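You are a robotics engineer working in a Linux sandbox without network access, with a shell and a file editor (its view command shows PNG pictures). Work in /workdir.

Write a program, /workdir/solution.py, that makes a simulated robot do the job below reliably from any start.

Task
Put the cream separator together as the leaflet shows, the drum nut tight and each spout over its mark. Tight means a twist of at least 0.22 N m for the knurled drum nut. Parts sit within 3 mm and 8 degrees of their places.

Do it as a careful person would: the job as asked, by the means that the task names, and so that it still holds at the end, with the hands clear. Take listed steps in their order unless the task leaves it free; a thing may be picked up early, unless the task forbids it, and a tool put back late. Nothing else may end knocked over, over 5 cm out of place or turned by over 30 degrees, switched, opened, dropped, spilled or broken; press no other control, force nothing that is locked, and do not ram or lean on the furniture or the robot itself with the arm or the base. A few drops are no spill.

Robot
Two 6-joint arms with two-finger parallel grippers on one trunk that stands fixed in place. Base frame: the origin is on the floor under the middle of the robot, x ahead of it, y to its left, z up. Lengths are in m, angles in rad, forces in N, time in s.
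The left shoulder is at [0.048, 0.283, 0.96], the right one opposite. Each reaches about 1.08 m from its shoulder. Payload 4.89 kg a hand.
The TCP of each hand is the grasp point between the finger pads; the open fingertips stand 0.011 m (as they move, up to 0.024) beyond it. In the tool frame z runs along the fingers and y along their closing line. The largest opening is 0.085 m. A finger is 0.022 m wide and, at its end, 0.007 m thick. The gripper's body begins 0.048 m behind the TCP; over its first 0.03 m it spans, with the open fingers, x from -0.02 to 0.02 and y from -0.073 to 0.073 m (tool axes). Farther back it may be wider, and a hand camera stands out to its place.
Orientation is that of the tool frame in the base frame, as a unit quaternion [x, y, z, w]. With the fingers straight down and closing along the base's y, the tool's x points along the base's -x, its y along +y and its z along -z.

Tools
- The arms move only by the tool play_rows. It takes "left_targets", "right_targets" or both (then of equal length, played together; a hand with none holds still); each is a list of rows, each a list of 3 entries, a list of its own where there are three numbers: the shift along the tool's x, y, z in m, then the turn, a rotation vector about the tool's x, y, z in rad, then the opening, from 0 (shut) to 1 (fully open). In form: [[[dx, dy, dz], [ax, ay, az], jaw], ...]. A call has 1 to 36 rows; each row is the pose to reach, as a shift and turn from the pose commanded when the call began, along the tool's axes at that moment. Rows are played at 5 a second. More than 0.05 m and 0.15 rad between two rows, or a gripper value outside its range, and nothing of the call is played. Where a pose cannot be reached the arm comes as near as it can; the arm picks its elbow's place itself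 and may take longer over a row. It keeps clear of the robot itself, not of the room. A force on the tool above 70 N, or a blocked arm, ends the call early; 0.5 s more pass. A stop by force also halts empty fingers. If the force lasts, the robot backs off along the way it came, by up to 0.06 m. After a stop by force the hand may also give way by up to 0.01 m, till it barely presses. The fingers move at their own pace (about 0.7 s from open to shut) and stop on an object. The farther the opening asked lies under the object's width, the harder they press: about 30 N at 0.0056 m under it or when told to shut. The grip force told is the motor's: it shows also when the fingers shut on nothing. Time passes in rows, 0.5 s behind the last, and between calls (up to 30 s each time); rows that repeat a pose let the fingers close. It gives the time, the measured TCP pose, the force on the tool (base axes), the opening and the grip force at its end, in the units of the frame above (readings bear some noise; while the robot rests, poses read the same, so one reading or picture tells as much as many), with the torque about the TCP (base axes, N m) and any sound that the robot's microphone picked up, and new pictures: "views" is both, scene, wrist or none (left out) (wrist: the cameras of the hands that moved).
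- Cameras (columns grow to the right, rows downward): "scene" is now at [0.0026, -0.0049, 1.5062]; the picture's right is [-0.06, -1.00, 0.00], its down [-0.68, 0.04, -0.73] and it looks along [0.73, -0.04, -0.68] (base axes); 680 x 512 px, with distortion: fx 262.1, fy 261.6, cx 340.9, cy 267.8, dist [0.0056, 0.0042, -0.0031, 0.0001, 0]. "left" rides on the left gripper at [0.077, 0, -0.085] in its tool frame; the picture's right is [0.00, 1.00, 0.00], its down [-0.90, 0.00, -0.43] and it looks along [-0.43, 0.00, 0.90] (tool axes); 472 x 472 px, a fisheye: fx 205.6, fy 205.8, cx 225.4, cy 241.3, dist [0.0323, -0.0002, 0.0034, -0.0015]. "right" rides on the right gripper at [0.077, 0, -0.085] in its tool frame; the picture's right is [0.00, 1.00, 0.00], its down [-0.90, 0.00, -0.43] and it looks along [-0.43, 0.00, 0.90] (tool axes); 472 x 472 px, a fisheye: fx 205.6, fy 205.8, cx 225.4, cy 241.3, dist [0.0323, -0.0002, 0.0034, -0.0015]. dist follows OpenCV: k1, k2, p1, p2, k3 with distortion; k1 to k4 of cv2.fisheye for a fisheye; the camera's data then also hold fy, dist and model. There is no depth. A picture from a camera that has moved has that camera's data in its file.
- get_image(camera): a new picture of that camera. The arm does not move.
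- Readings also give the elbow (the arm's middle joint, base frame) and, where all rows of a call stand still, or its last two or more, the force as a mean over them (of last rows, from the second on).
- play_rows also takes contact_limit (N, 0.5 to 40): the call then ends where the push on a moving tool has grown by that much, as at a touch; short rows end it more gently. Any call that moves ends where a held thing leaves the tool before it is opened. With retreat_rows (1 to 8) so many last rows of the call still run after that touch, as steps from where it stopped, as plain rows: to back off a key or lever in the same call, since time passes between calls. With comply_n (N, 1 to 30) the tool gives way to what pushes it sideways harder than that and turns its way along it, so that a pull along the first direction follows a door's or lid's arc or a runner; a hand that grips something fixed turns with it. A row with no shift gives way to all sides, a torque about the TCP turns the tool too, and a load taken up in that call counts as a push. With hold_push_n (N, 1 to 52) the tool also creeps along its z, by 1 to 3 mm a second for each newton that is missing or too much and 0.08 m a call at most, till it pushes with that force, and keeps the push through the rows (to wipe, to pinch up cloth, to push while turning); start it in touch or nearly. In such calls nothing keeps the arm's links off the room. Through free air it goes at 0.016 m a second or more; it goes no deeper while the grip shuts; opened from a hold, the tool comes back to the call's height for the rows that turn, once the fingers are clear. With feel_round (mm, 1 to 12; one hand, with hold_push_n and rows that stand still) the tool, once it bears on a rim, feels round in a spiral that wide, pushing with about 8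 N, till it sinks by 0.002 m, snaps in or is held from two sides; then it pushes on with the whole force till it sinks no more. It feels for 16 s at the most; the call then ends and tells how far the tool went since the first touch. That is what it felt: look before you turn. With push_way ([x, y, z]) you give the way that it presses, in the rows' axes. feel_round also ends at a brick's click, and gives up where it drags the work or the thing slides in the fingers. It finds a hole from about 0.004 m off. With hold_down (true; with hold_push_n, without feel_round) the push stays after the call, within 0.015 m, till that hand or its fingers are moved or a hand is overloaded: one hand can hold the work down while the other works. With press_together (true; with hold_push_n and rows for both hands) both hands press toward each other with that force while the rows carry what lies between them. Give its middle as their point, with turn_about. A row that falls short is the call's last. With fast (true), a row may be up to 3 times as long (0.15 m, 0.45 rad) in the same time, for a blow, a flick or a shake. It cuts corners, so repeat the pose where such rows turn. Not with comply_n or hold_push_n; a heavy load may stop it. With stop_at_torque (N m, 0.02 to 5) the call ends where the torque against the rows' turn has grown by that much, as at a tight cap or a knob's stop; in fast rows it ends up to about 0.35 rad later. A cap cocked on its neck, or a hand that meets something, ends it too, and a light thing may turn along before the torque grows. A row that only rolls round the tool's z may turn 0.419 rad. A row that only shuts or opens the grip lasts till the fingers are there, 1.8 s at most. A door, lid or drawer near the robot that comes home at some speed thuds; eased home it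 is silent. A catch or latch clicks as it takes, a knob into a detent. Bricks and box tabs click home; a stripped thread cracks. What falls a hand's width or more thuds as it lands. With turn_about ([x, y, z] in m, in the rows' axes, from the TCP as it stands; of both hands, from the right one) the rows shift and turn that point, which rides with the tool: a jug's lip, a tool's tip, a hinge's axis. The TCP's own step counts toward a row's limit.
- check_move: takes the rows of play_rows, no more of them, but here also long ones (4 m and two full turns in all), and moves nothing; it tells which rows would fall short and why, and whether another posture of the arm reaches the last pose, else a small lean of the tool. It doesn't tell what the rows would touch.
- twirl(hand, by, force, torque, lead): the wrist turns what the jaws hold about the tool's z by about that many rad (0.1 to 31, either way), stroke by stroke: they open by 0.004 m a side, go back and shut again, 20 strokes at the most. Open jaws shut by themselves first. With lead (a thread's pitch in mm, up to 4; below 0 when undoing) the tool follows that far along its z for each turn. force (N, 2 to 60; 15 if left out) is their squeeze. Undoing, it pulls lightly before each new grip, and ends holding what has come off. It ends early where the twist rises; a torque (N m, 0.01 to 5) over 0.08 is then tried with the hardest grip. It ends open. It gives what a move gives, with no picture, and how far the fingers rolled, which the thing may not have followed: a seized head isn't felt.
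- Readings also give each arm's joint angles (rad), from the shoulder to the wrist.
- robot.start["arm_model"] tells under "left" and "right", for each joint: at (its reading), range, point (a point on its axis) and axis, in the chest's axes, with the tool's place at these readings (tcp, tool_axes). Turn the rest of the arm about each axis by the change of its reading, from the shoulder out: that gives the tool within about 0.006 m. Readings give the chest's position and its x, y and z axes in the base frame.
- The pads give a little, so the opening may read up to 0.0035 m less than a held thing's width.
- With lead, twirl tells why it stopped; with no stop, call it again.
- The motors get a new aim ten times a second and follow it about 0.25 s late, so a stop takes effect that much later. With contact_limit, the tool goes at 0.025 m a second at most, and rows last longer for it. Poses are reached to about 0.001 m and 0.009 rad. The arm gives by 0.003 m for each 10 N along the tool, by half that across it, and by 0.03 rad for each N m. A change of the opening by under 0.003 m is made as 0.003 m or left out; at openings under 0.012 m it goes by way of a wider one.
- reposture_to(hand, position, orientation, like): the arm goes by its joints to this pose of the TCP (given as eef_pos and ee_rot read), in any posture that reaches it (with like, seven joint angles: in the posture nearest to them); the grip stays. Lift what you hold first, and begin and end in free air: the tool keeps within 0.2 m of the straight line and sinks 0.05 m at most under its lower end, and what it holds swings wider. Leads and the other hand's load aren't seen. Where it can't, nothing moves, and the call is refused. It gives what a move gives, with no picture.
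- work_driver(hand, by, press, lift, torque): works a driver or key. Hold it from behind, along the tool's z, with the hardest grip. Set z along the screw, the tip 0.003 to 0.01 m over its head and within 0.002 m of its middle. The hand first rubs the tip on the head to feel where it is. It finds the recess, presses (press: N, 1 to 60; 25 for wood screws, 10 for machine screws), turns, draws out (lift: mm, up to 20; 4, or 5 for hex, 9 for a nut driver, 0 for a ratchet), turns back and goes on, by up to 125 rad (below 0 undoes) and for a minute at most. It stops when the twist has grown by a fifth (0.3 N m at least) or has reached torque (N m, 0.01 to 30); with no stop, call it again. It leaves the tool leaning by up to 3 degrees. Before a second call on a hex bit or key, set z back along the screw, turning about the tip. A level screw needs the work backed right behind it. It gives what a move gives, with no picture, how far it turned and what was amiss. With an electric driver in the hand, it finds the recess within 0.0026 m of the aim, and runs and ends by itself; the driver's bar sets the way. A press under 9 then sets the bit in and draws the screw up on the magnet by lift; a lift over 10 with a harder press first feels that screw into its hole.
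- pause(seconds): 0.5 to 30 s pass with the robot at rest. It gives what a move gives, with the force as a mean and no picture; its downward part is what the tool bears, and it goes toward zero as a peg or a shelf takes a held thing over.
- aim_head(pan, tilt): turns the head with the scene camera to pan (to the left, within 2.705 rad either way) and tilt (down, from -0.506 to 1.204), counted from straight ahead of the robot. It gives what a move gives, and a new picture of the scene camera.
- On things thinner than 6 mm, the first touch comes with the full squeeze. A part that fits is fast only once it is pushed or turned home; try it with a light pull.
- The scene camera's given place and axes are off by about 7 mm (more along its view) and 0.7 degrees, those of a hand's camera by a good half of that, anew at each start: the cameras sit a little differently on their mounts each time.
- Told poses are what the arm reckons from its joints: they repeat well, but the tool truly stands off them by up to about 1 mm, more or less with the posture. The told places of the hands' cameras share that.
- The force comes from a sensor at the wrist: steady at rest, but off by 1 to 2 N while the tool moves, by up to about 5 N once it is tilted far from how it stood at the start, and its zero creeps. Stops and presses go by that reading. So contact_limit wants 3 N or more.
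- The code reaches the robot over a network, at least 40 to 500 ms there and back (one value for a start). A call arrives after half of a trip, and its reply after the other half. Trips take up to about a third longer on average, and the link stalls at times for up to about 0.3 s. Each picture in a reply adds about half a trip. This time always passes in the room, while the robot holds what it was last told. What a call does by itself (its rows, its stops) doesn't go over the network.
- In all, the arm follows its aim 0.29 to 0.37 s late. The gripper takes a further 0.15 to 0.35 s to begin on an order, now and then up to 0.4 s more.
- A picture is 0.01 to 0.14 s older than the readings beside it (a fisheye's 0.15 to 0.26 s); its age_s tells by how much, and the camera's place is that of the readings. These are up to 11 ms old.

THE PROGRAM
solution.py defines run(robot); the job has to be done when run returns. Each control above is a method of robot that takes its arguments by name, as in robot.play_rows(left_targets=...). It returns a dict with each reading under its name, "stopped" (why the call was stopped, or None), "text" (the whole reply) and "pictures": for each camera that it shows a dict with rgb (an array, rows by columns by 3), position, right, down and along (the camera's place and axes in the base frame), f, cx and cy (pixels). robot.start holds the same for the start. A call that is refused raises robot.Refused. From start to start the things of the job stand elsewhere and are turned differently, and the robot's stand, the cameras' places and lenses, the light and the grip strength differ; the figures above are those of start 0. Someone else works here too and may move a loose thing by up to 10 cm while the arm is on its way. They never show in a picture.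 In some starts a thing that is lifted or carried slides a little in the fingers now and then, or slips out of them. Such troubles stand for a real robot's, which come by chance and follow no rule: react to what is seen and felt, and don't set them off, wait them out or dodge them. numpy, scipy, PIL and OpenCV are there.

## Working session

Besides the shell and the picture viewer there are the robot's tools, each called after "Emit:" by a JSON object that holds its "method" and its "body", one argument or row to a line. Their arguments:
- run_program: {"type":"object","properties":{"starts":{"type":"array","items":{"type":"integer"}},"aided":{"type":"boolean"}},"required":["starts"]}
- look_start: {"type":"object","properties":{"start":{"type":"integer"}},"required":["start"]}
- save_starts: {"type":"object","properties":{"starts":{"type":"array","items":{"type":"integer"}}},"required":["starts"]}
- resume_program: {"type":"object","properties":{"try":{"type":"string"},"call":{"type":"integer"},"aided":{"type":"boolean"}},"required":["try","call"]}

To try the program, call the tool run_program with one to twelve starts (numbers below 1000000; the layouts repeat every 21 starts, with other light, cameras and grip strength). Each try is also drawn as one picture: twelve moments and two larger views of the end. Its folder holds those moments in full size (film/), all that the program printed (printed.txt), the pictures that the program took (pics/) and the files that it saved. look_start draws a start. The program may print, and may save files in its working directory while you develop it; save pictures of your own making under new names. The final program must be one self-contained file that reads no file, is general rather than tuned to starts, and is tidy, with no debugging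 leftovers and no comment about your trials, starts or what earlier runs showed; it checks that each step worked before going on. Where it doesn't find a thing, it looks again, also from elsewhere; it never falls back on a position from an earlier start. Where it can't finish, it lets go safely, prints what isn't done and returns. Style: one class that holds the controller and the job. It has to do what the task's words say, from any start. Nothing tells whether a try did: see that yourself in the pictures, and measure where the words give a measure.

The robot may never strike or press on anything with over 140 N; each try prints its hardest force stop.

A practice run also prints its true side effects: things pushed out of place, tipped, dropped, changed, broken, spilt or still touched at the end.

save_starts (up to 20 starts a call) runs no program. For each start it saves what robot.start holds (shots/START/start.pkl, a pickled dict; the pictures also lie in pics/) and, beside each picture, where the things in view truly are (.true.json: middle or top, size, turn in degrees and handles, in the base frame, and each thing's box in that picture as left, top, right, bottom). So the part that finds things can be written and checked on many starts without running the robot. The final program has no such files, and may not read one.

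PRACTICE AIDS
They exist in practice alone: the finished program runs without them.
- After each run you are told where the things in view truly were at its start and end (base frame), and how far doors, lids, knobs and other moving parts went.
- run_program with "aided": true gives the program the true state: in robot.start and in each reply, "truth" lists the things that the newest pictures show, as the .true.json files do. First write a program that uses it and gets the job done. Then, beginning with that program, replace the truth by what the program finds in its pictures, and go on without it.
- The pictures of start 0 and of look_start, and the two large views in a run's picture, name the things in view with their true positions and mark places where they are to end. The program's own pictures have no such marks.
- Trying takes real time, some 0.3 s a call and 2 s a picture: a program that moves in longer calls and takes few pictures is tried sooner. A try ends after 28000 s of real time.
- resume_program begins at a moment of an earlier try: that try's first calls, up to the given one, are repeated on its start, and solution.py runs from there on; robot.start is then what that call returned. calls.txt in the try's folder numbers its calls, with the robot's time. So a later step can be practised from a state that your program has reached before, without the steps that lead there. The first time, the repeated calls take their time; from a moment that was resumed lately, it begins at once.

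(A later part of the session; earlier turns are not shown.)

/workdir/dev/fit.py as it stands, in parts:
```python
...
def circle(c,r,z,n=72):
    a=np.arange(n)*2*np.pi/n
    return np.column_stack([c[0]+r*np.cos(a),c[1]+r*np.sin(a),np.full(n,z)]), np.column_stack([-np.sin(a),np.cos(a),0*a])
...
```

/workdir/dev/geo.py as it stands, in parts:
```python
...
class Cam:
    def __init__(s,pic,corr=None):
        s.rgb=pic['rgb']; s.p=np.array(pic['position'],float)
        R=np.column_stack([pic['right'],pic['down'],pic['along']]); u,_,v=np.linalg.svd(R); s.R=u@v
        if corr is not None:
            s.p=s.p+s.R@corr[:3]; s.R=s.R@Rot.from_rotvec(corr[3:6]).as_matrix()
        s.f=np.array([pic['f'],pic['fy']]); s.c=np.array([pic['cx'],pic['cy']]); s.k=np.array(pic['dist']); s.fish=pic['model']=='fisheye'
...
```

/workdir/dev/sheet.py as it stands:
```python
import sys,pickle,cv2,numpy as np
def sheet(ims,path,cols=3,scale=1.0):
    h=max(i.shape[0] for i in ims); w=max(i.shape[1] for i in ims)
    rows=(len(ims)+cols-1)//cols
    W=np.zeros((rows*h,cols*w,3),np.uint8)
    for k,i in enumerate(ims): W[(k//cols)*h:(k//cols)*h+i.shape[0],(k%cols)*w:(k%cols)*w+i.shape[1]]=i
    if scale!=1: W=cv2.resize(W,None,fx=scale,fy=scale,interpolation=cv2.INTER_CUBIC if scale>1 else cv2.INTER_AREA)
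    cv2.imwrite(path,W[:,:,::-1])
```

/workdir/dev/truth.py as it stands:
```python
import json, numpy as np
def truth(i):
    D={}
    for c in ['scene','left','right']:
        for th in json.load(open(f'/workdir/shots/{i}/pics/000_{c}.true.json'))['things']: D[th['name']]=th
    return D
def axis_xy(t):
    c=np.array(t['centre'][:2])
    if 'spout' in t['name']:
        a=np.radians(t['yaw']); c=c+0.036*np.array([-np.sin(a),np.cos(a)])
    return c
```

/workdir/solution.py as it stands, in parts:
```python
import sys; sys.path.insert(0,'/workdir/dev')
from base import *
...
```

View /workdir/pics/a.png

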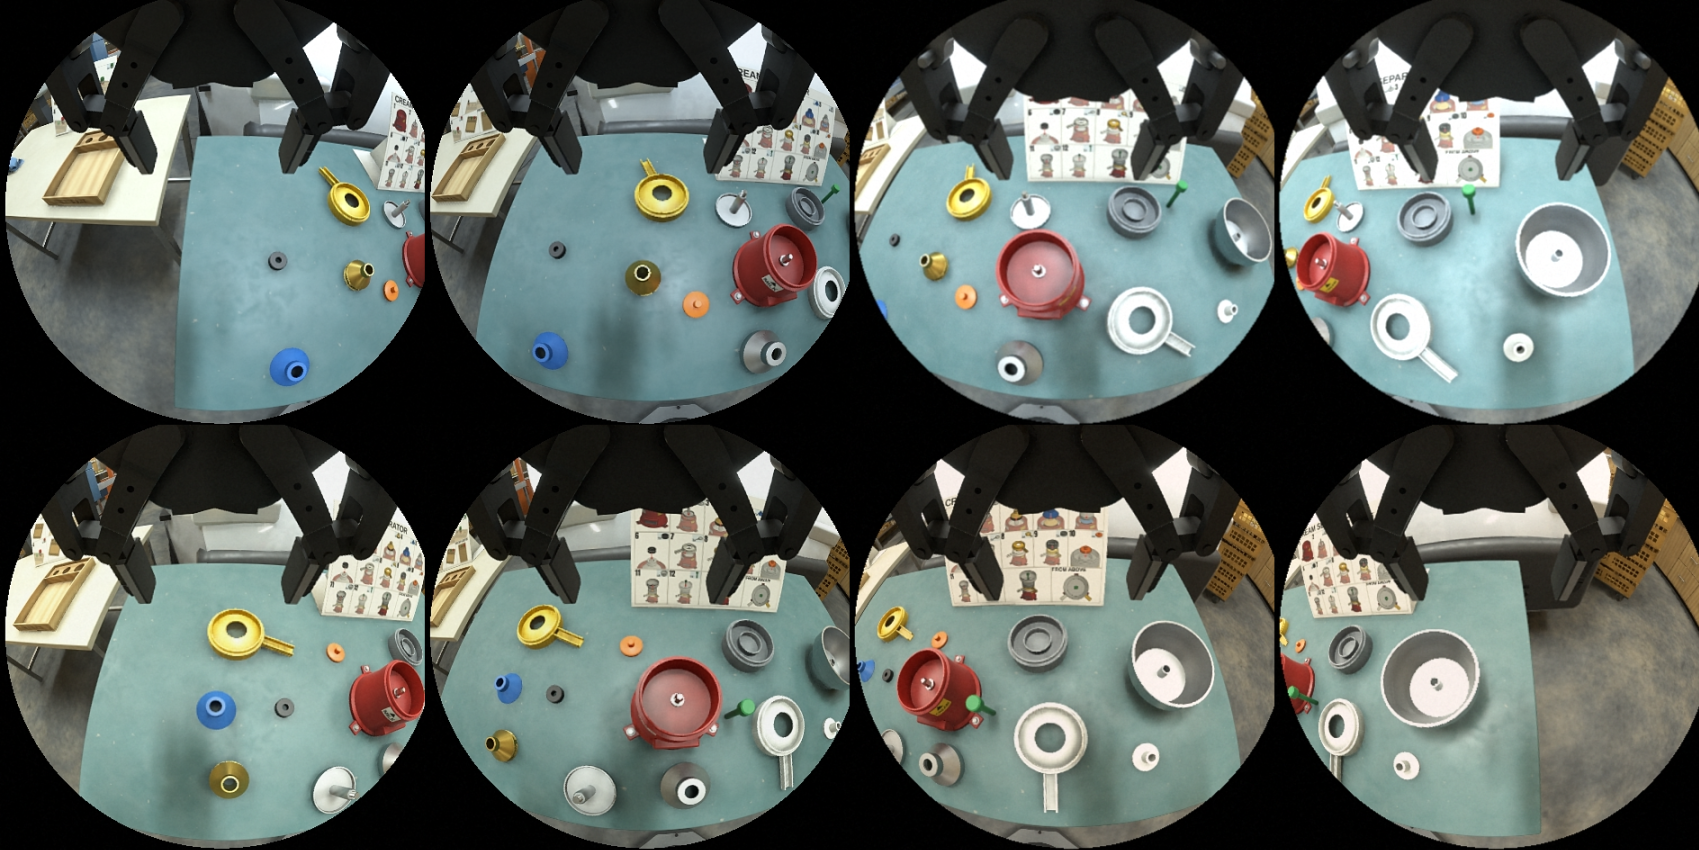

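```bash
mkdir -p /workdir/src; cd /workdir; cat > src/a_head.py <<'EOF'
"""Puts the cream separator together in the order of its leaflet.

Every part is a solid of revolution (the spouts also have a channel). Its outline serves
to find it in the pictures, to measure how it sits in the fingers and to plan paths.
Poses are 4 x 4 matrices in the base frame; a part's origin is the middle of its foot.
"""
from types import SimpleNamespace

import cv2
import numpy as np
from scipy.optimize import least_squares
from scipy.spatial import cKDTree
from scipy.spatial.transform import Rotation

MM = 0.001
TABLE = 0.74
UP = np.array([0.0, 0.0, 1.0])
HANDS = ("left", "right")
SIDE = {"left": 1, "right": -1}

# The arm: base axis, shoulder height, links, sideways offset, wrist offset, wrist to TCP.
BASE_X, BASE_Y, SHOULDER = 0.06, 0.42, 0.96
UPPER_ARM, FOREARM, ARM_OFFSET, WRIST_OFFSET, TOOL_LENGTH = 0.425, 0.392, 0.134, 0.1, 0.242
FULL_OPENING = 0.085
CAMERA_PLACE, CAMERA_PITCH = (0.077, 0.0, -0.085), 0.4428

# Outlines as (radius, height) in mm, from the top's middle outward, down and back under.
SPOUT_RIM = [(53, 13), (53, 29), (55.5, 29), (57, 22), (62, 22), (62, 0), (58.5, 0), (58, 10)]
OUTLINES = {
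    "housing": [(0, 95), (4, 95), (6.2, 91.5), (6.2, 76), (10, 76), (10, 72), (53, 72),
                (53, 107), (55.5, 107), (57, 100), (62, 100), (65, 60), (76, 8), (76, 0), (0, 0)],
    "drum bottom": [(0, 78), (4.5, 78), (6, 76), (6, 64), (9, 64), (9, 6), (43, 6), (43.5, 13),
                    (46, 13), (46, 0), (6.5, 0), (6.5, 20), (0, 20)],
    "disc stack": [(10.4, 48), (13.5, 47), (13.5, 36), (33, 14), (33, 0), (30, 0), (10.4, 22)],
    "parting cone": [(10.4, 36), (17, 35.5), (17, 24.5), (37.3, 1), (34, 0), (10.4, 26)],
    "drum hood": [(10.4, 60), (21, 59.5), (21, 42), (42, 17), (42, 0), (39, 0), (39, 16),
                  (18, 41), (10.4, 50)],
    "drum nut": [(6.2, 14), (18, 13.5), (18, 0), (6.2, 0)],
    "milk spout": [(25, 25.5)] + SPOUT_RIM + [(25, 23)],
    "cream spout": [(22.5, 24.5)] + SPOUT_RIM + [(22.5, 22)],
    "float chamber": [(0, 18), (26.5, 18), (26.5, 30), (29, 30), (29, 18), (53, 18), (53, 41),
                      (55.5, 41), (57, 33), (62, 33), (62, 0), (58.5, 0), (58, 15), (0, 15)],
    "milk float": [(0, 23), (6.8, 23), (7, 12), (24.5, 7.5), (24.5, 3), (20, 0), (0, 0)],
    "supply tank": [(7.2, 39.5), (9, 39.5), (9, 16), (59, 16), (75, 45), (80.5, 82), (84.5, 81.5),
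                    (79, 43), (62, 13), (62, 0), (58.5, 0), (58, 12), (7.2, 12)],
    "tank tap": [(0, 90), (11.7, 90), (13, 88), (13, 76), (5.5, 76), (5.5, 3), (4, 0), (0, 0)],
    "tap holder": [(6.4, 32), (11, 32), (11, 6), (26, 5), (26, 0), (0, 0), (0, 4), (6.4, 4)],
}
# A spout's channel runs along the part's x: (distance, top, bottom) at its ends, half width.
CHANNEL, CHANNEL_HALF_WIDTH = ((61, 20, 7), (133, 14.5, 1)), 11
EOF
cat > src/b_colours.py <<'EOF'
# Colour against the table's, as log ratios (lightness, red-green, yellow-blue): mean, spread.
COLOURS = {}
EOF
cat > src/c_funcs.py <<'EOF'


class StepFailed(Exception):
    """A step cannot be done or did not come out as it should."""


def pose_of(position=(0, 0, 0), yaw=0.0, pitch=0.0, roll=0.0):
    pose = np.eye(4)
    pose[:3, :3] = Rotation.from_euler("ZYX", [yaw, pitch, roll]).as_matrix()
    pose[:3, 3] = position
    return pose


def nudge(change):
    """The pose for a shift and a rotation vector."""
    pose = np.eye(4)
    pose[:3, :3] = Rotation.from_rotvec(change[3:6]).as_matrix()
    pose[:3, 3] = change[:3]
    return pose


def change_between(start, end):
    """Shift and rotation vector from one pose to another, along the first one's axes."""
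    step = np.linalg.inv(start) @ end
    return np.r_[step[:3, 3], Rotation.from_matrix(step[:3, :3]).as_rotvec()]


def shifted(pose, shift):
    moved = np.array(pose)
    moved[..., :3, 3] += shift
    return moved


def transform(poses, points):
    return points @ np.swapaxes(poses[..., :3, :3], -1, -2) + poses[..., None, :3, 3]


def unit(vectors):
    return vectors / (np.linalg.norm(vectors, axis=-1, keepdims=True) + 1e-12)


def wrap(angle):
    return (angle + np.pi) % (2 * np.pi) - np.pi


def yaw_of(pose):
    return np.arctan2(pose[1, 0], pose[0, 0])


def tilt_of(pose):
    return np.arccos(np.clip(pose[2, 2], -1, 1))


FLIP = np.diag([-1.0, 1.0, -1.0, 1.0])


def tool_pose(position, yaw=0.0, lean=0.0):
    """Fingers down, leaning toward the heading yaw; the camera is behind them."""
    return pose_of(position, yaw, -lean) @ FLIP


def fingertip(opening):
    """How far the fingertips stand beyond the TCP."""
    return 0.0243 - 0.05715 * (1 - np.sqrt(1 - (opening / 0.1143 - 0.096) ** 2))


def ring(radius, height, count):
    """Points round a circle, with their outward and their tangent directions."""
    angle = (np.arange(count) + 0.5) * 2 * np.pi / count
    outward = np.column_stack([np.cos(angle), np.sin(angle), 0 * angle])
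    return radius * outward + height * UP, outward, np.cross(UP, outward)


def sight_table(outline, points):
    """For each point, whether the part's own body lets it be seen, by elevation and azimuth."""
    solid = np.zeros((480, 400), np.uint8)
    cv2.fillPoly(solid, [np.round(outline * 4000 + (0, 8)).astype(np.int32)], 1)
    solid = cv2.erode(np.hstack([solid[:, ::-1], solid]), np.ones((3, 3), np.uint8))[:, 400:]
    elevation, azimuth = np.meshgrid((np.arange(18) + 0.5) * np.pi / 18 - np.pi / 2,
                                     (np.arange(32) + 0.5) * np.pi / 16 - np.pi, indexing="ij")
    rays = np.stack([np.cos(elevation) * np.cos(azimuth), np.cos(elevation) * np.sin(azimuth),
                     np.sin(elevation)], -1).astype(np.float32)
    hidden = np.zeros((len(points), 18, 32), bool)
    size = np.hypot(2 * outline[:, 0].max(), outline[:, 1].max())
    for distance in np.r_[np.arange(1.5, 12, 1.5) * MM, np.arange(12 * MM, size, 2.5 * MM)]:
        at = (points.astype(np.float32)[:, None, None] + np.float32(distance) * rays) * 4000
        hidden |= solid[np.clip(at[..., 2] + 8.5, 0, 479).astype(int),
                        np.clip(np.hypot(at[..., 0], at[..., 1]) + 0.5, 0, 399).astype(int)] > 0
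    return ~hidden


def build_model(name):
    """Edge samples, colour samples and a cloud of surface points of a part, in its own frame.

    An edge sample with a normal lies on a smooth wall and shows only where that is seen edge-on.
    """
    outline = np.array(OUTLINES[name], float) * MM
    edges, faces, cloud = [], [], []
    for start, end in zip(outline, np.roll(outline, -1, 0)):
        length = np.linalg.norm(end - start)
        along = (end - start) / length
        if start[0] > 0:
            points, _, tangent = ring(*start, int(np.clip(start[0] * 900, 16, 48)))
            edges.append(np.hstack([points, tangent, 0 * points]))
        if max(start[0], end[0]) == 0:
            continue
        count = int(np.ceil(length / 0.005))
        for share in np.arange(count) / count:
            radius, height = start + share * (end - start)
            cloud.append(ring(radius, height, int(radius * 1300) + 1)[0])
        count = int(length / 0.008)
        for share in (np.arange(count) + 0.5) / max(count, 1):
            radius, height = start + share * (end - start)
            points, outward, _ = ring(radius, height, 18)
            normal = -along[1] * outward + along[0] * UP
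            if along[1] < -0.5:
                edges.append(np.hstack([points, along[0] * outward + along[1] * UP, normal]))
            points, outward, _ = ring(radius, height, 8)
            faces.append(np.hstack([points, -along[1] * outward + along[0] * UP]))
    if "spout" in name:
        ends = np.array(CHANNEL) * MM
        for share in np.linspace(0.08, 0.96, 12):
            x, top, bottom = ends[0] + share * (ends[1] - ends[0])
            faces.append([[x, 0, bottom + 2 * MM, *UP]])
            for y in np.array([-1, 1]) * CHANNEL_HALF_WIDTH * MM:
                edges.append([[x, y, top, 1, 0, 0, 0, 0, 0]])
                cloud.append([[x, y, top], [x, y, bottom]])
    edges, faces, cloud = np.vstack(edges), np.vstack(faces), np.vstack(cloud)
    return SimpleNamespace(name=name, edges=edges, faces=faces, cloud=cloud,
                           edge_sight=sight_table(outline, edges[:, :3]),
                           face_sight=sight_table(outline, faces[:, :3]),
                           radius=outline[:, 0].max(), height=outline[:, 1].max())


def project(view, points):
    """Pixels of points in the base frame, and their distances from the camera."""
    local = (points - view.camera[:3, 3]) @ view.camera[:3, :3]
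    flat = np.hypot(local[..., 0], local[..., 1]) + 1e-9
    if view.fisheye:
        angle = np.arctan2(flat, local[..., 2])
        radial = angle * np.polyval(np.r_[view.dist[::-1], 1], angle ** 2)
    else:
        slope = flat / np.maximum(local[..., 2], 1e-3)
        radial = slope * np.polyval([view.dist[1], view.dist[0], 1], slope ** 2)
    pixels = local[..., :2] * (radial / flat)[..., None] * view.focal + view.centre
    return pixels, np.hypot(flat, local[..., 2])


def sample(image, pixels, method=cv2.INTER_LINEAR):
    """The image's values at pixels given in an array of any shape."""
    flat = pixels.reshape(-1, 2).astype(np.float32)
    grid = np.zeros((len(flat) // 1024 + 1, 1024, 2), np.float32)
    grid.reshape(-1, 2)[:len(flat)] = flat
    values = cv2.remap(image, grid, None, method).reshape((-1,) + image.shape[2:])
    return values[:len(flat)].reshape(pixels.shape[:-1] + image.shape[2:])


def hand_depth(view, opening):
    """For each pixel of a hand's camera, how far it sees before the hand or the lens rim ends it."""
    rows, columns = np.mgrid[:view.rgb.shape[0], :view.rgb.shape[1]]
    flat = (np.dstack([columns, rows]) - view.centre) / view.focal
    radial = np.linalg.norm(flat, axis=2, keepdims=True) + 1e-9
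    angle = radial / (1 + view.dist[0] * radial ** 2)
    mount = np.linalg.inv(view.tool) @ view.camera
    rays = np.dstack([flat / radial * np.sin(angle), np.cos(angle)]) @ mount[:3, :3].T
    inverse = (1 / (rays + 1e-9)).astype(np.float32)
    half, tip = opening / 2, fingertip(opening)
    boxes = [((-0.04, -0.075, -0.12), (0.04, 0.075, -0.066))]
    for side in (-1, 1):
        for width, inner, outer, top, bottom in (
                (0.0125, half - 0.0015, half + 0.009, tip - 0.04, tip + 0.0015),
                (0.01, half, half + 0.016, tip - 0.04, tip - 0.005),
                (0.017, half - 0.003, half + 0.035, tip - 0.06, tip - 0.035),
                (0.021, min(half, half / 2 + 0.002), 0.075, -0.07, tip - 0.048)):
            low, high = sorted((side * inner, side * outer))
            boxes.append(((-width, low, top), (width, high, bottom)))
    depth = np.where(radial[..., 0] < 1.11, 9, 0).astype(np.float32)
    for corners in boxes:
        first, second = ((corner - mount[:3, 3]).astype(np.float32) * inverse for corner in corners)
        enter, leave = np.minimum(first, second).max(2), np.maximum(first, second).min(2)
        depth = np.where((enter < leave) & (enter > 0), np.minimum(depth, enter), depth)
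    return depth


def make_view(picture, tool=None, mount=None, opening=0.0):
    """A picture with its camera's pose, its edge directions and its colours against the table."""
    view = SimpleNamespace(
        rgb=picture["rgb"].astype(np.float32), tool=tool, fisheye=picture["model"] == "fisheye",
        dist=np.array(picture["dist"]), focal=np.array([picture["f"], picture["fy"]]),
        centre=np.array([picture["cx"], picture["cy"]]), camera=np.eye(4))
    if tool is None:
        view.camera[:3] = np.column_stack(
            [picture[key] for key in ("right", "down", "along", "position")])
        view.depth = np.full(view.rgb.shape[:2], 9, np.float32)
    else:
        view.camera = tool @ mount
        view.depth = hand_depth(view, opening)
    smooth = cv2.GaussianBlur(view.rgb, (0, 0), 0.7)
    spots = np.mgrid[0.62:1.05:0.015, -0.5:0.5:0.015, TABLE:TABLE + 1].reshape(3, -1).T
    pixels, distance = project(view, spots)
    seen = sample(view.depth, pixels, cv2.INTER_NEAREST) > distance
    colours = sample(smooth, pixels[seen] if seen.any() else pixels)
    table = np.median(colours, 0)
    red, green, blue = np.log((smooth + 8) / (table + 8)).transpose(2, 0, 1)
    view.colour = np.dstack([(red + green + blue) / 3, red - green, (red + green) / 2 - blue])
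    view.tone = np.sqrt((smooth + 4) / (table.mean() + 4))
    across, down = (cv2.Sobel(view.tone, cv2.CV_32F, *order) / 8 for order in ((1, 0), (0, 1)))
    doubled = np.dstack([(across ** 2 - down ** 2).sum(2), (2 * across * down).sum(2)])
    view.edges = doubled / (np.linalg.norm(doubled, axis=2, keepdims=True) + 0.035 ** 2)
    return view


def in_sight(view, poses, samples, sight):
    """Pixels of a model's samples, whether they can be seen, and the cosine to their normals."""
    pixels, distance = project(view, transform(poses, samples[:, :3]))
    eye = ((view.camera[:3, 3] - poses[..., :3, 3])[..., None, :] @ poses[..., :3, :3])
    ray = unit(eye - samples[:, :3])
    elevation = np.minimum((np.arcsin(ray[..., 2]) / np.pi + 0.5) * 18, 17).astype(int)
    azimuth = ((np.arctan2(ray[..., 1], ray[..., 0]) / np.pi + 1) * 16).astype(int) % 32
    own = sight[np.arange(len(samples)), elevation, azimuth]
    free = sample(view.depth, pixels, cv2.INTER_NEAREST) > distance
    return pixels, own, free, (ray * samples[:, -3:]).sum(-1)


def visible_edges(view, model, poses):
    """Pixels and directions of the edge samples, which face the camera and which are unhidden."""
    pixels, own, free, facing = in_sight(view, poses, model.edges, model.edge_sight)
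    ahead, _ = project(view, transform(poses, model.edges[:, :3] + MM * model.edges[:, 3:6]))
    own = own & (np.abs(facing) < 0.18)
    return pixels, unit(ahead - pixels), own, own & free


def colour_match(name, colours):
    mean, spread = np.array(COLOURS[name])
    return np.exp(-0.5 * (((colours - mean) / spread) ** 2).sum(-1) / 3)


def evidence(view, model, poses):
    """How well a picture shows a part at each of the poses (0 to 1), and how much of it is in view."""
    pixels, direction, own, seen = visible_edges(view, model, poses)
    found = sample(view.edges, pixels)
    x, y = direction[..., 0], direction[..., 1]
    agree = found[..., 0] * (y * y - x * x) - found[..., 1] * 2 * x * y
    edges = (agree * seen).sum(-1) / (seen.sum(-1) + 3)
    pixels, facing, free, cosine = in_sight(view, poses, model.faces, model.face_sight)
    weight = facing * free * np.maximum(cosine, 0)
    colour = (colour_match(model.name, sample(view.colour, pixels)) * weight).sum(-1)
    colour = colour / (weight.sum(-1) + 0.1)
    return np.maximum(edges, 0) * colour, seen.sum(-1) / (own.sum(-1) + 1)


def nearest_edges(view, model, pose, reach):
    """For the part's edge samples: indices, the picture's nearest edges, their normals, weights."""
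    pixels, direction, _, seen = visible_edges(view, model, pose)
    index = np.flatnonzero(seen)
    pixels, direction = pixels[index], direction[index]
    normal = direction[:, ::-1] * (1, -1)
    offsets = np.arange(-reach - 0.5, reach + 0.51, 0.125)
    line = pixels[:, None] + offsets[:, None] * normal[:, None]
    tone = sum(sample(view.tone, line + step * direction[:, None], cv2.INTER_CUBIC)
               for step in (-0.7, 0.7)) / 2
    slope, offsets = np.linalg.norm(tone[:, 8:] - tone[:, :-8], axis=2), offsets[4:-4]
    peak = np.zeros_like(slope)
    peak[:, 1:-1] = slope[:, 1:-1] * (slope[:, 1:-1] >= np.maximum(slope[:, 2:], slope[:, :-2]))
    best = (peak * np.exp(-(offsets / reach) ** 2)).argmax(1)
    strength = peak[np.arange(len(best)), best]
    weight = np.clip((strength - 0.025) / 0.1, 0, 1)
    return index, pixels + offsets[best][:, None] * normal, normal, np.sqrt(weight)


def fit_edges(sightings, spread, reaches=(2.5, 1.5, 1.0)):
    """The unknowns that lay models on the pictures' edges.

    sightings(unknowns) lists (view, model, pose); spread is how far off zero they may be.
    """
    spread = np.asarray(spread, float)
    scaled = np.zeros(len(spread))

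    def misfit(values, matches):
        errors = [((project(view, transform(pose, model.edges[index, :3]))[0] - pixels)
                   * normal).sum(1) * weight
                  for (view, model, pose), (index, pixels, normal, weight)
                  in zip(sightings(values * spread), matches)]
        errors = np.concatenate(errors) / 0.4
        return np.r_[errors / (1 + errors ** 2) ** 0.25, 1.5 * values]

    for reach in reaches:
        matches = [nearest_edges(*sighting, reach) for sighting in sightings(scaled * spread)]
        scaled = least_squares(misfit, scaled, args=(matches,), max_nfev=6).x
    return scaled * spread
EOF
cat > dev/vis.py <<'EOF'
import sys,pickle,time; sys.path.insert(0,'/workdir/dev')
for f in ('a_head','b_colours','c_funcs'): exec(open(f'/workdir/src/{f}.py').read())
from truth import truth, axis_xy
from sheet import sheet
np.set_printoptions(precision=3,suppress=True,linewidth=200)
MOUNT=np.eye(4); MOUNT[:3,3]=CAMERA_PLACE
_a=CAMERA_PITCH; MOUNT[:3,:3]=np.column_stack([[0,1,0],[-np.cos(_a),0,-np.sin(_a)],[-np.sin(_a),0,np.cos(_a)]])
def view_of(s,corr=np.zeros(6),w=0.085):
    if s['hand']=='scene': return make_view(s)
    T=np.eye(4); u,_,v=np.linalg.svd(np.column_stack([s['right'],s['down'],s['along']])); T[:3,:3]=u@v@MOUNT[:3,:3].T; T[:3,3]=s['tcp']
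    V=make_view(s,T,MOUNT@nudge(corr),w); V.hand=s['hand']; V.tag=s['tag']; return V
def true_poses(i):
    D=truth(i); P={}
    for n,t in D.items():
        if t['tilt']==0: P[n.replace('knurled ','')]=pose_of([*axis_xy(t),TABLE],np.radians(t['yaw']-90))
    return P
def draw(view,items,k=3,box=None):
    im=cv2.resize(view.rgb.astype(np.uint8),None,fx=k,fy=k,interpolation=cv2.INTER_CUBIC)
    for m,pose in items:
        px,d,own,seen=visible_edges(view,m,pose)
        for q in (px[seen]+0.5)*k-0.5: cv2.circle(im,(int(q[0]*16),int(q[1]*16)),16,(255,0,255),-1,cv2.LINE_AA,4)
    return im
EOF
python3 -c "
exec(open('dev/vis.py').read())
t=time.time(); M={n:build_model(n) for n in OUTLINES}; print(time.time()-t,{n:(len(m.edges),len(m.faces),len(m.cloud)) for n,m in M.items()})
S=pickle.load(open('runs/006_start4/shots.pkl','rb')); P=true_poses(4); P['housing']=pose_of([0.78,-0.1,TABLE])
t=time.time(); v=view_of(S[8]); print(time.time()-t)
im=draw(v,[(M[n],p) for n,p in P.items()]); d=cv2.resize((v.depth<1).astype(np.uint8),None,fx=3,fy=3); im[(cv2.morphologyEx(d,cv2.MORPH_GRADIENT,np.ones((3,3))))>0]=(255,255,0)
cv2.imwrite('pics/a.png',im[::-1,::-1,::-1])
"
```

```text
4.449387311935425 {'housing': (696, 248, 3985), 'drum bottom': (433, 152, 1103), 'disc stack': (239, 88, 670), 'parting cone': (199, 72, 680), 'drum hood': (372, 136, 1291), 'drum nut': (82, 32, 198), 'milk spout': (486, 108, 2160), 'cream spout': (482, 116, 2133), 'float chamber': (588, 176, 2681), 'milk float': (112, 40, 268), 'supply tank': (694, 280, 4634), 'tank tap': (276, 88, 249), 'tap holder': (164, 80, 403)}
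0.25386643409729004
```

View /workdir/pics/a.png

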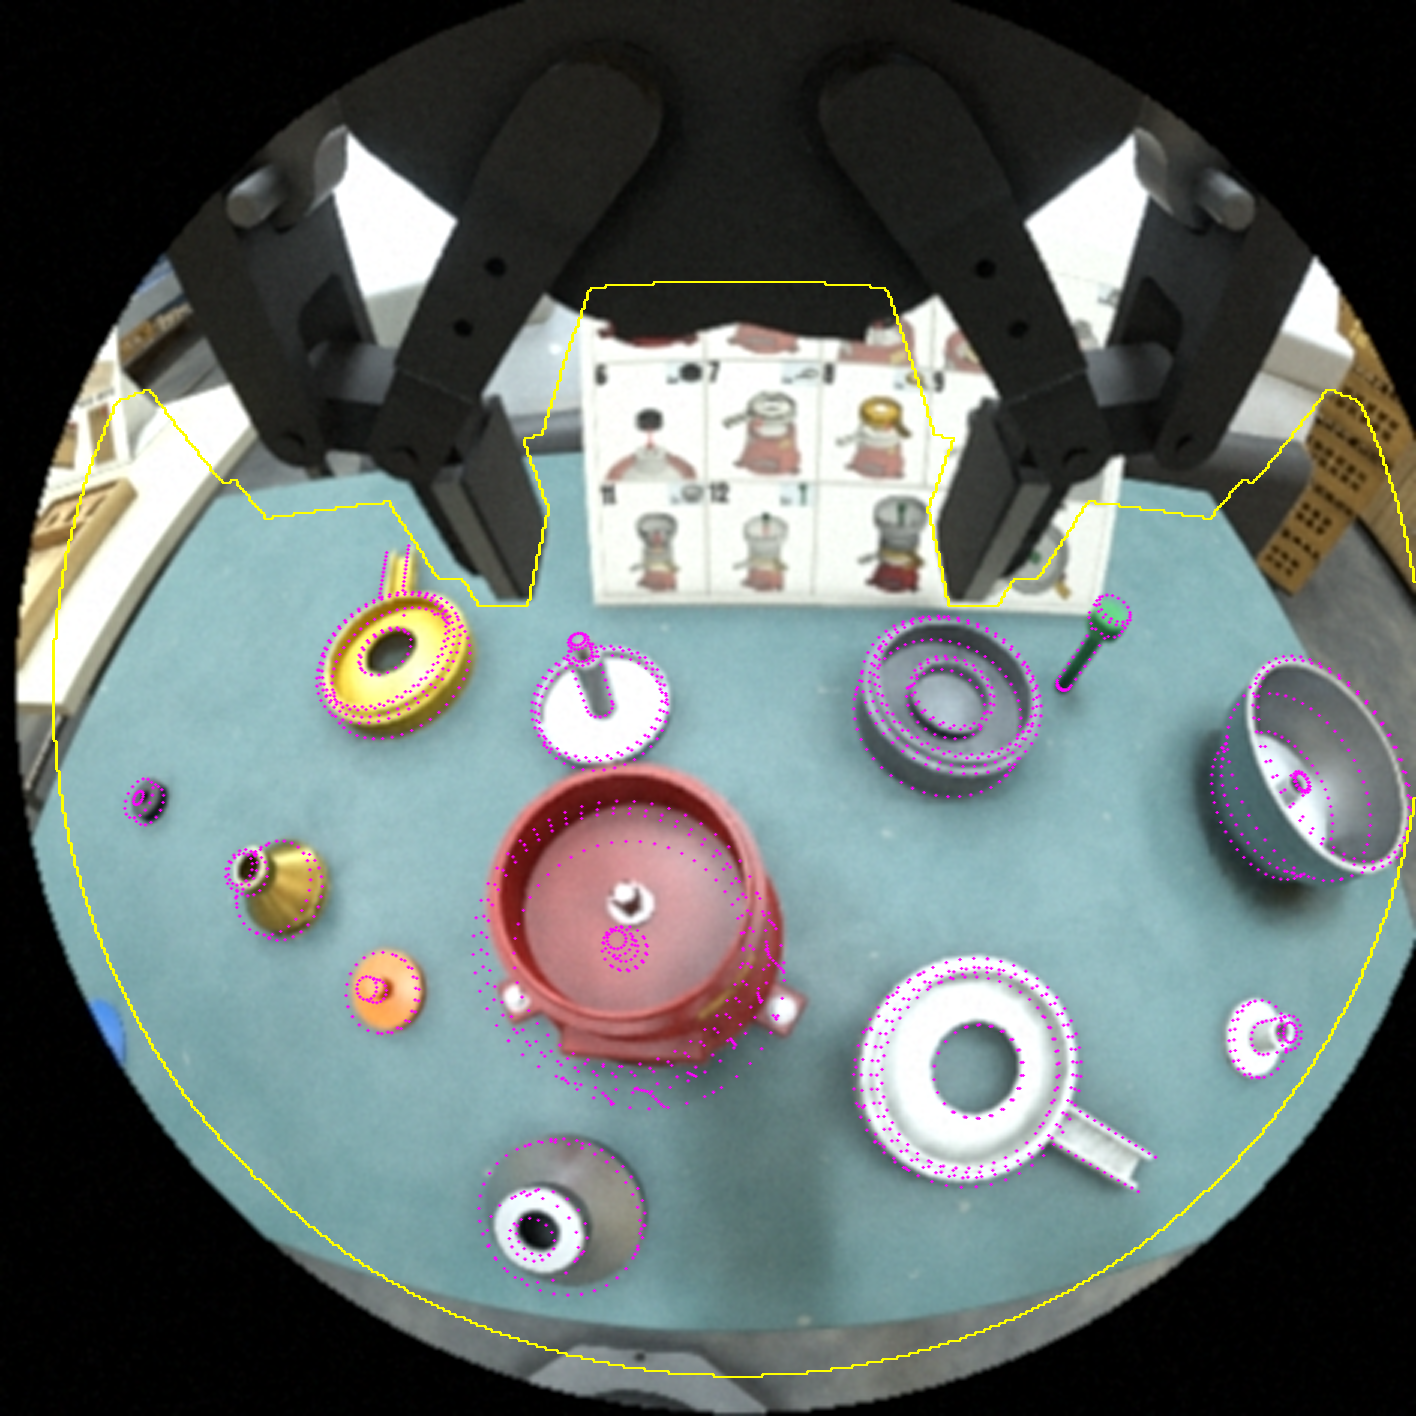

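```bash
cd /workdir; python3 - <<'EOF'
p='src/c_funcs.py'; s=open(p).read()
s=s.replace("""    for start, end in zip(outline, np.roll(outline, -1, 0)):
        length = np.linalg.norm(end - start)
        along = (end - start) / length
        if start[0] > 0:
""","""    for before, start, end in zip(np.roll(outline, 1, 0), outline, np.roll(outline, -1, 0)):
        length = np.linalg.norm(end - start)
        along = (end - start) / length
        if start[0] > 0 and along @ unit(start - before) < 0.9:
""").replace("(0.04, 0.075, -0.066)","(0.04, 0.075, -0.058)")
open(p,'w').write(s)
EOF
cat > dev/t1.py <<'EOF'
exec(open('dev/vis.py').read())
M={n:build_model(n) for n in OUTLINES}
COLOURS['housing']=((-0.4,1.5,0.7),(0.7,0.7,0.6))
DATA={}
for i in (1,2,4,6,9,10,11,13,15,17):
    S=pickle.load(open(f'runs/006_start{i}/shots.pkl','rb')); P=true_poses(i)
    t=time.time(); out={}
    for h in HANDS:
        V=[view_of(s) for s in S if s['hand']==h]
        g=np.mgrid[0.76:0.87:0.003,-0.12:0.12:0.003,TABLE:TABLE+1].reshape(3,-1).T
        C=shifted(np.tile(np.eye(4),(len(g),1,1)),g)
        e=evidence(V[1],M['housing'],C)[0]; H=C[e.argmax()]
        def sights(x,extra):
            L=[]
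            for v in V:
                v.camera=v.tool@MOUNT@nudge(x[:6]); L.append((v,M['housing'],shifted(H,[x[6],x[7],0])))
                if v.tag=='survey':
                    for k,n in enumerate(extra): L.append((v,M[n],shifted(P[n],[x[8+2*k],x[9+2*k],0])))
            return L
        x=fit_edges(lambda x:sights(x,[]),[0.003]*3+[0.007]*3+[0.01]*2,(5,4,3,2,1.5,1))
        sights(x,[]); out[h]=(x[:6],shifted(H,[x[6],x[7],0]))
        err=[]
        for v in V[:2]:
            for n in P:
                if evidence(v,M['housing'],P[n])[1]>0.95:
                    y=fit_edges(lambda y:[(v,M[n],shifted(P[n],[y[0],y[1],0]))],[0.01]*2); err.append(y*1000)
        print(i,h,e.max().round(2),(x[:6]*1000).round(1),out[h][1][:2,3].round(4),'err mean',np.mean(err,0).round(1),'sd',np.std(err,0).round(1),len(err),round(time.time()-t))
    DATA[i]=out
pickle.dump(DATA,open('dev/cal6.pkl','wb'))
EOF
python3 dev/t1.py
```

```text
1 left 0.56 [ 1.9 -2.7 -0.7 -6.7 -6.9 -0.6] [ 0.8 -0. ] err mean [-0.  -0.3] sd [0.3 0.3] 8 3
1 right 0.55 [-0.6  1.2  2.3 -1.5 -1.1 -0.3] [ 0.801 -0.   ] err mean [ 0.3 -0.2] sd [0.5 0.7] 6 5
2 left 0.53 [ 2.  -0.3  2.8 -3.6 -4.   9.7] [0.8 0. ] err mean [0.5 0.4] sd [0.5 0.6] 7 3
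2 right 0.53 [ 2.2 -0.7 -2.7  2.9 -3.3  8.2] [ 0.802 -0.007] err mean [ 0.3 -3.7] sd [0.9 2.4] 8 5
4 left 0.55 [-3.6 -1.4 -0.7  0.2  7.4  2.3] [ 0.8 -0.1] err mean [ 0.5 -0.3] sd [0.4 0.9] 8 3
4 right 0.38 [ 0.   2.2 -6.1  0.1  3.7 -3.2] [ 0.8 -0.1] err mean [0.6 0.5] sd [0.8 1.1] 9 5
6 left 0.54 [-1.9  1.8  0.5  3.1 -4.8  0.7] [ 0.8  -0.05] err mean [ 0.4 -0.9] sd [0.3 0.6] 6 2
6 right 0.5 [  1.2  -1.3  -4.    6.1 -14.1   5. ] [ 0.803 -0.049] err mean [ 1.6 -0.4] sd [1.  0.6] 7 5
9 left 0.54 [-2.3 -0.6 -1.1  0.4 -2.5 -8.6] [0.85 0.  ] err mean [-0.6  0.1] sd [0.9 1.2] 12 2
9 right 0.6 [0.1 0.7 2.1 4.9 9.4 6. ] [ 0.85 -0.  ] err mean [ 0.2 -0.4] sd [0.4 0.4] 6 5
10 left 0.45 [-2.2  1.5  0.6  5.3  4.6  5.6] [0.8  0.05] err mean [-0.1  0.3] sd [1.1 1.6] 12 3
10 right 0.53 [-0.3  1.7  0.7 -2.5 -4.6 -2.1] [0.8   0.051] err mean [-0.   0.3] sd [0.6 0.6] 7 5
11 left 0.54 [-1.9  1.8 -0.3 -3.2 -4.6  8.5] [0.8   0.001] err mean [0.3 0. ] sd [0.5 0.6] 10 3
11 right 0.53 [ 2.   2.6 -5.9 -0.4 -5.9  6.8] [ 0.8   -0.002] err mean [-0.8 -2. ] sd [0.8 0.4] 8 5
13 left 0.53 [-0.3 -0.7 -6.5 -9.4 -2.8  3.3] [ 0.8 -0.1] err mean [ 0.3 -1. ] sd [0.5 0.5] 9 3
13 right 0.41 [-2.3 -0.2  7.7  1.1  1.4  5. ] [ 0.8 -0.1] err mean [-0.2  0.9] sd [0.9 1.1] 7 5
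15 left 0.4 [-1.8  1.1  3.2 -7.   2.2 -4.5] [0.799 0.101] err mean [-0.9  0.1] sd [0.4 0.4] 11 3
15 right 0.53 [-2.3  0.   0.4  0.4  2.5 -0.4] [0.799 0.103] err mean [0.8 2.9] sd [0.7 1.3] 8 5
17 left 0.52 [-0.9 -1.8  2.8  9.4  0.9 -2.6] [0.802 0.   ] err mean [1.4 0.6] sd [1.  0.7] 7 3
17 right 0.55 [ 0.6  2.4 -8.5  2.6 -2.1 -2.1] [ 0.8   -0.002] err mean [-0.2 -1.8] sd [1.1 0.6] 10 5
```

```bash
cd /workdir; cat >> src/c_funcs.py <<'EOF'


def poses_round(pose, span, step, heights=(0,)):
    """The pose shifted over a square grid."""
    line = np.arange(-span, span + step / 2, step)
    shifts = np.stack(np.meshgrid(line, line, heights), -1).reshape(-1, 3)
    return shifted(np.tile(pose, (len(shifts), 1, 1)), shifts)


def support(views, model, poses):
    """The evidence of several pictures: mostly the best one's, a little the second's."""
    scores = [score * np.clip(share / 0.6, 0, 1)
              for score, share in (evidence(view, model, poses) for view in views)]
    scores = np.sort(scores, axis=0)[::-1]
    return scores[0] if len(views) == 1 else 0.7 * scores[0] + 0.3 * scores[1]


def best_pose(views, model, poses):
    scores = np.concatenate([support(views, model, poses[first:first + 400])
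                             for first in range(0, len(poses), 400)])
    return poses[scores.argmax()], scores.max()


def fit_mount(views, mount, model, housing):
    """The camera's true mount and the housing's pose, from pictures of it all round."""
    middle = np.array([0, 0, model.height, 1])
    sighted = []
    for view in views:
        pose, _ = best_pose([view], model, poses_round(housing, 0.015, 0.003))
        pose, _ = best_pose([view], model, poses_round(pose, 0.003, MM, np.arange(-3, 4) * 0.003))
        sighted.append(np.linalg.inv(view.camera) @ pose @ middle)
    spread = np.r_[0.003, 0.003, 0.005, [0.006] * 3, 0.02, 0.02]

    def misfit(change):
        place = shifted(housing, [*change[6:], 0]) @ middle
        errors = [(np.linalg.inv(view.tool @ mount @ nudge(change)) @ place - seen)[:3]
                  / (0.0005, 0.0005, 0.0015) for view, seen in zip(views, sighted)]
        return np.r_[np.concatenate(errors), change / spread]

    rough = least_squares(misfit, np.zeros(8), loss="soft_l1", x_scale=spread).x

    def sightings(change):
        for view in views:
            view.camera = view.tool @ mount @ nudge(rough + change)
            yield view, model, shifted(housing, [*(rough + change)[6:], 0])

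    change = fit_edges(sightings, spread / 2, (1.5, 1.0, 1.0))
    return mount @ nudge(rough + change), list(sightings(change))[0][2]
EOF
cat > dev/t1.py <<'EOF'
exec(open('dev/vis.py').read())
M={n:build_model(n) for n in OUTLINES}
COLOURS['housing']=((-0.4,1.5,0.7),(0.7,0.7,0.6))
DATA={}; COL={n:[] for n in M}
for i in (1,2,4,6,9,10,11,13,15,17):
    S=pickle.load(open(f'runs/006_start{i}/shots.pkl','rb')); P=true_poses(i)
    t=time.time(); out={}
    for h in HANDS:
        V=[view_of(s) for s in S if s['hand']==h]
        H,e=best_pose([V[1]],M['housing'],poses_round(pose_of([0.82,0,TABLE]),0.12,0.005))
        mount,H=fit_mount([v for v in V if evidence(v,M['housing'],H)[1]>0.6],MOUNT,M['housing'],H)
        out[h]=(change_between(MOUNT,mount),H); P['housing']=H
        err=[]
        for v in V:
            v.camera=v.tool@mount
            for n in P:
                if evidence(v,M['housing'],P[n])[1]>0.9 or n=='housing':
                    if v.tag=='survey':
                        y=fit_edges(lambda y:[(v,M[n],shifted(P[n],[y[0],y[1],0]))],[0.01]*2); err.append(y*1000)
                    if v.tag=='survey' or n=='housing':
                        px,own,free,cs=in_sight(v,P[n],M[n].faces,M[n].face_sight)
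                        COL[n].append(sample(v.colour,px)[own&free&(cs>0.35)])
        print(i,h,e.round(2),(out[h][0]*1000).round(1),(H[:2,3]*1000).round(1),'err mean',np.mean(err,0).round(1),'sd',np.std(err,0).round(1),len(err),round(time.time()-t))
    DATA[i]=out
pickle.dump(DATA,open('dev/cal6.pkl','wb'))
for n,c in COL.items():
    a=np.vstack(c); print(n,len(c),'med',np.median(a,0).round(2),'10%',np.percentile(a,10,0).round(2),'90%',np.percentile(a,90,0).round(2))
EOF
python3 dev/t1.py
```

```text
1 left 0.53 [ 1.7 -2.7 -0.7 -6.4 -6.1 -0.4] [799.8  -0.1] err mean [-0.1  0. ] sd [0.2 0.4] 10 3
1 right 0.52 [-0.7  1.2  2.3 -1.6 -0.7 -0.2] [800.6  -0.2] err mean [0.2 0. ] sd [0.4 0.7] 8 5
2 left 0.51 [ 1.6 -0.2  2.8 -3.3 -1.6  8.7] [800.2   0.2] err mean [0.5 0.7] sd [0.5 0.6] 11 3
2 right 0.54 [ 6.9 -3.6 -2.9 -5.3  4.1  3.6] [800.6  -1. ] err mean [ 0.3 -0.2] sd [0.6 0.9] 10 5
4 left 0.55 [-3.5 -1.6 -0.9 -0.5  7.1  2.7] [799.8 -99.9] err mean [ 0.4 -0.4] sd [0.5 1. ] 10 2
4 right 0.34 [ 0.1  2.2 -6.1  0.2  3.4 -3.6] [800.3 -99.7] err mean [0.5 0.1] sd [0.6 0.9] 16 5
6 left 0.52 [-2.   1.7  0.4  2.4 -4.4  0.5] [799.9 -50.2] err mean [ 0.5 -0.7] sd [0.4 0.5] 10 3
6 right 0.45 [-0.4 -5.1 -4.5 -0.1 -7.9  3.5] [800.2 -50. ] err mean [0.3 0.8] sd [0.9 1.6] 10 5
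9 left 0.5 [-2.7 -0.7 -0.8  0.2 -0.8 -5.6] [850.2   0.1] err mean [-0.8  0.9] sd [0.9 1.6] 14 3
9 right 0.55 [0.1 0.6 2.1 4.6 9.6 5.2] [850.2  -0.4] err mean [-0.  -0.4] sd [0.4 0.6] 9 6
10 left 0.46 [-1.9  1.3  0.7  4.7  3.5  5. ] [800.  50.] err mean [0.1 0. ] sd [1.1 1.3] 15 3
10 right 0.46 [-1.5  2.3  2.1 -0.3 -3.  -1.5] [800.1  49.6] err mean [ 0.  -0.1] sd [0.7 0.7] 11 5
11 left 0.49 [-2.1  1.8 -0.3 -2.8 -3.8  8.1] [800.2   0.6] err mean [0.2 0.1] sd [0.4 0.5] 12 3
11 right 0.5 [ 3.4  3.3 -4.6 -0.6 -1.5  2.4] [800.4   0. ] err mean [-0.3 -0.2] sd [0.8 0.8] 10 5
13 left 0.53 [-0.3 -0.4 -6.4 -8.2 -2.7  3.9] [ 799.5 -100.1] err mean [ 0.  -0.7] sd [0.5 0.5] 11 2
13 right 0.38 [-2.3 -0.3  7.7  0.8  1.3  5.2] [799.8 -99.7] err mean [-0.3  0.3] sd [0.9 1.3] 12 5
15 left 0.39 [-2.3  2.   4.  -6.6  0.9 -4.4] [800.1  99.9] err mean [ 0.1 -0.7] sd [0.4 0.6] 13 3
15 right 0.54 [-4.8  0.3  1.2  4.8  1.   2.5] [799.9  99.7] err mean [0.1 0.2] sd [0.4 1.1] 10 5
17 left 0.52 [-1.1 -5.   2.6  4.6 -1.6  0.5] [799.8   0.1] err mean [-0. -0.] sd [0.7 0.6] 9 2
17 right 0.51 [ 2.2  3.5 -8.1  7.1 -0.8 -3.3] [799.8   0.1] err mean [-0.5  0.1] sd [1.  0.6] 12 5
housing 120 med [-0.55  0.91  0.51] 10% [-1.44  0.53  0.28] 90% [-0.01  1.54  0.97]
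drum bottom 8 med [0.3  0.18 0.09] 10% [-0.3   0.13  0.04] 90% [0.51 0.2  0.14]
disc stack 13 med [-0.52  0.3   0.8 ] 10% [-0.92  0.2   0.5 ] 90% [-0.09  0.42  0.98]
parting cone 11 med [-0.3  -0.37 -0.65] 10% [-0.66 -0.45 -0.72] 90% [-0.12 -0.29 -0.58]
drum hood 23 med [-0.19  0.18  0.1 ] 10% [-0.59  0.03  0.02] 90% [0.47 0.28 0.19]
drum nut 17 med [-0.4   0.16  0.07] 10% [-1.34 -0.01 -0.01] 90% [-0.15  0.18  0.09]
milk spout 10 med [0.32 0.19 0.11] 10% [0.06 0.15 0.08] 90% [0.49 0.22 0.14]
cream spout 15 med [0.09 0.29 0.88] 10% [-0.61  0.21  0.52] 90% [0.32 0.41 1.46]
float chamber 27 med [-0.05  0.13  0.04] 10% [-0.74  0.09  0.02] 90% [0.2  0.15 0.06]
milk float 18 med [0.07 0.55 0.76] 10% [-0.33  0.44  0.56] 90% [0.18 0.75 1.18]
supply tank 20 med [-0.14  0.17  0.08] 10% [-0.5   0.12  0.04] 90% [0.49 0.21 0.11]
tank tap 14 med [-0.6  -0.32  0.15] 10% [-1.03 -0.54  0.03] 90% [ 0.07 -0.18  0.2 ]
tap holder 7 med [0.38 0.18 0.11] 10% [0.19 0.15 0.07] 90% [0.53 0.26 0.18]
```

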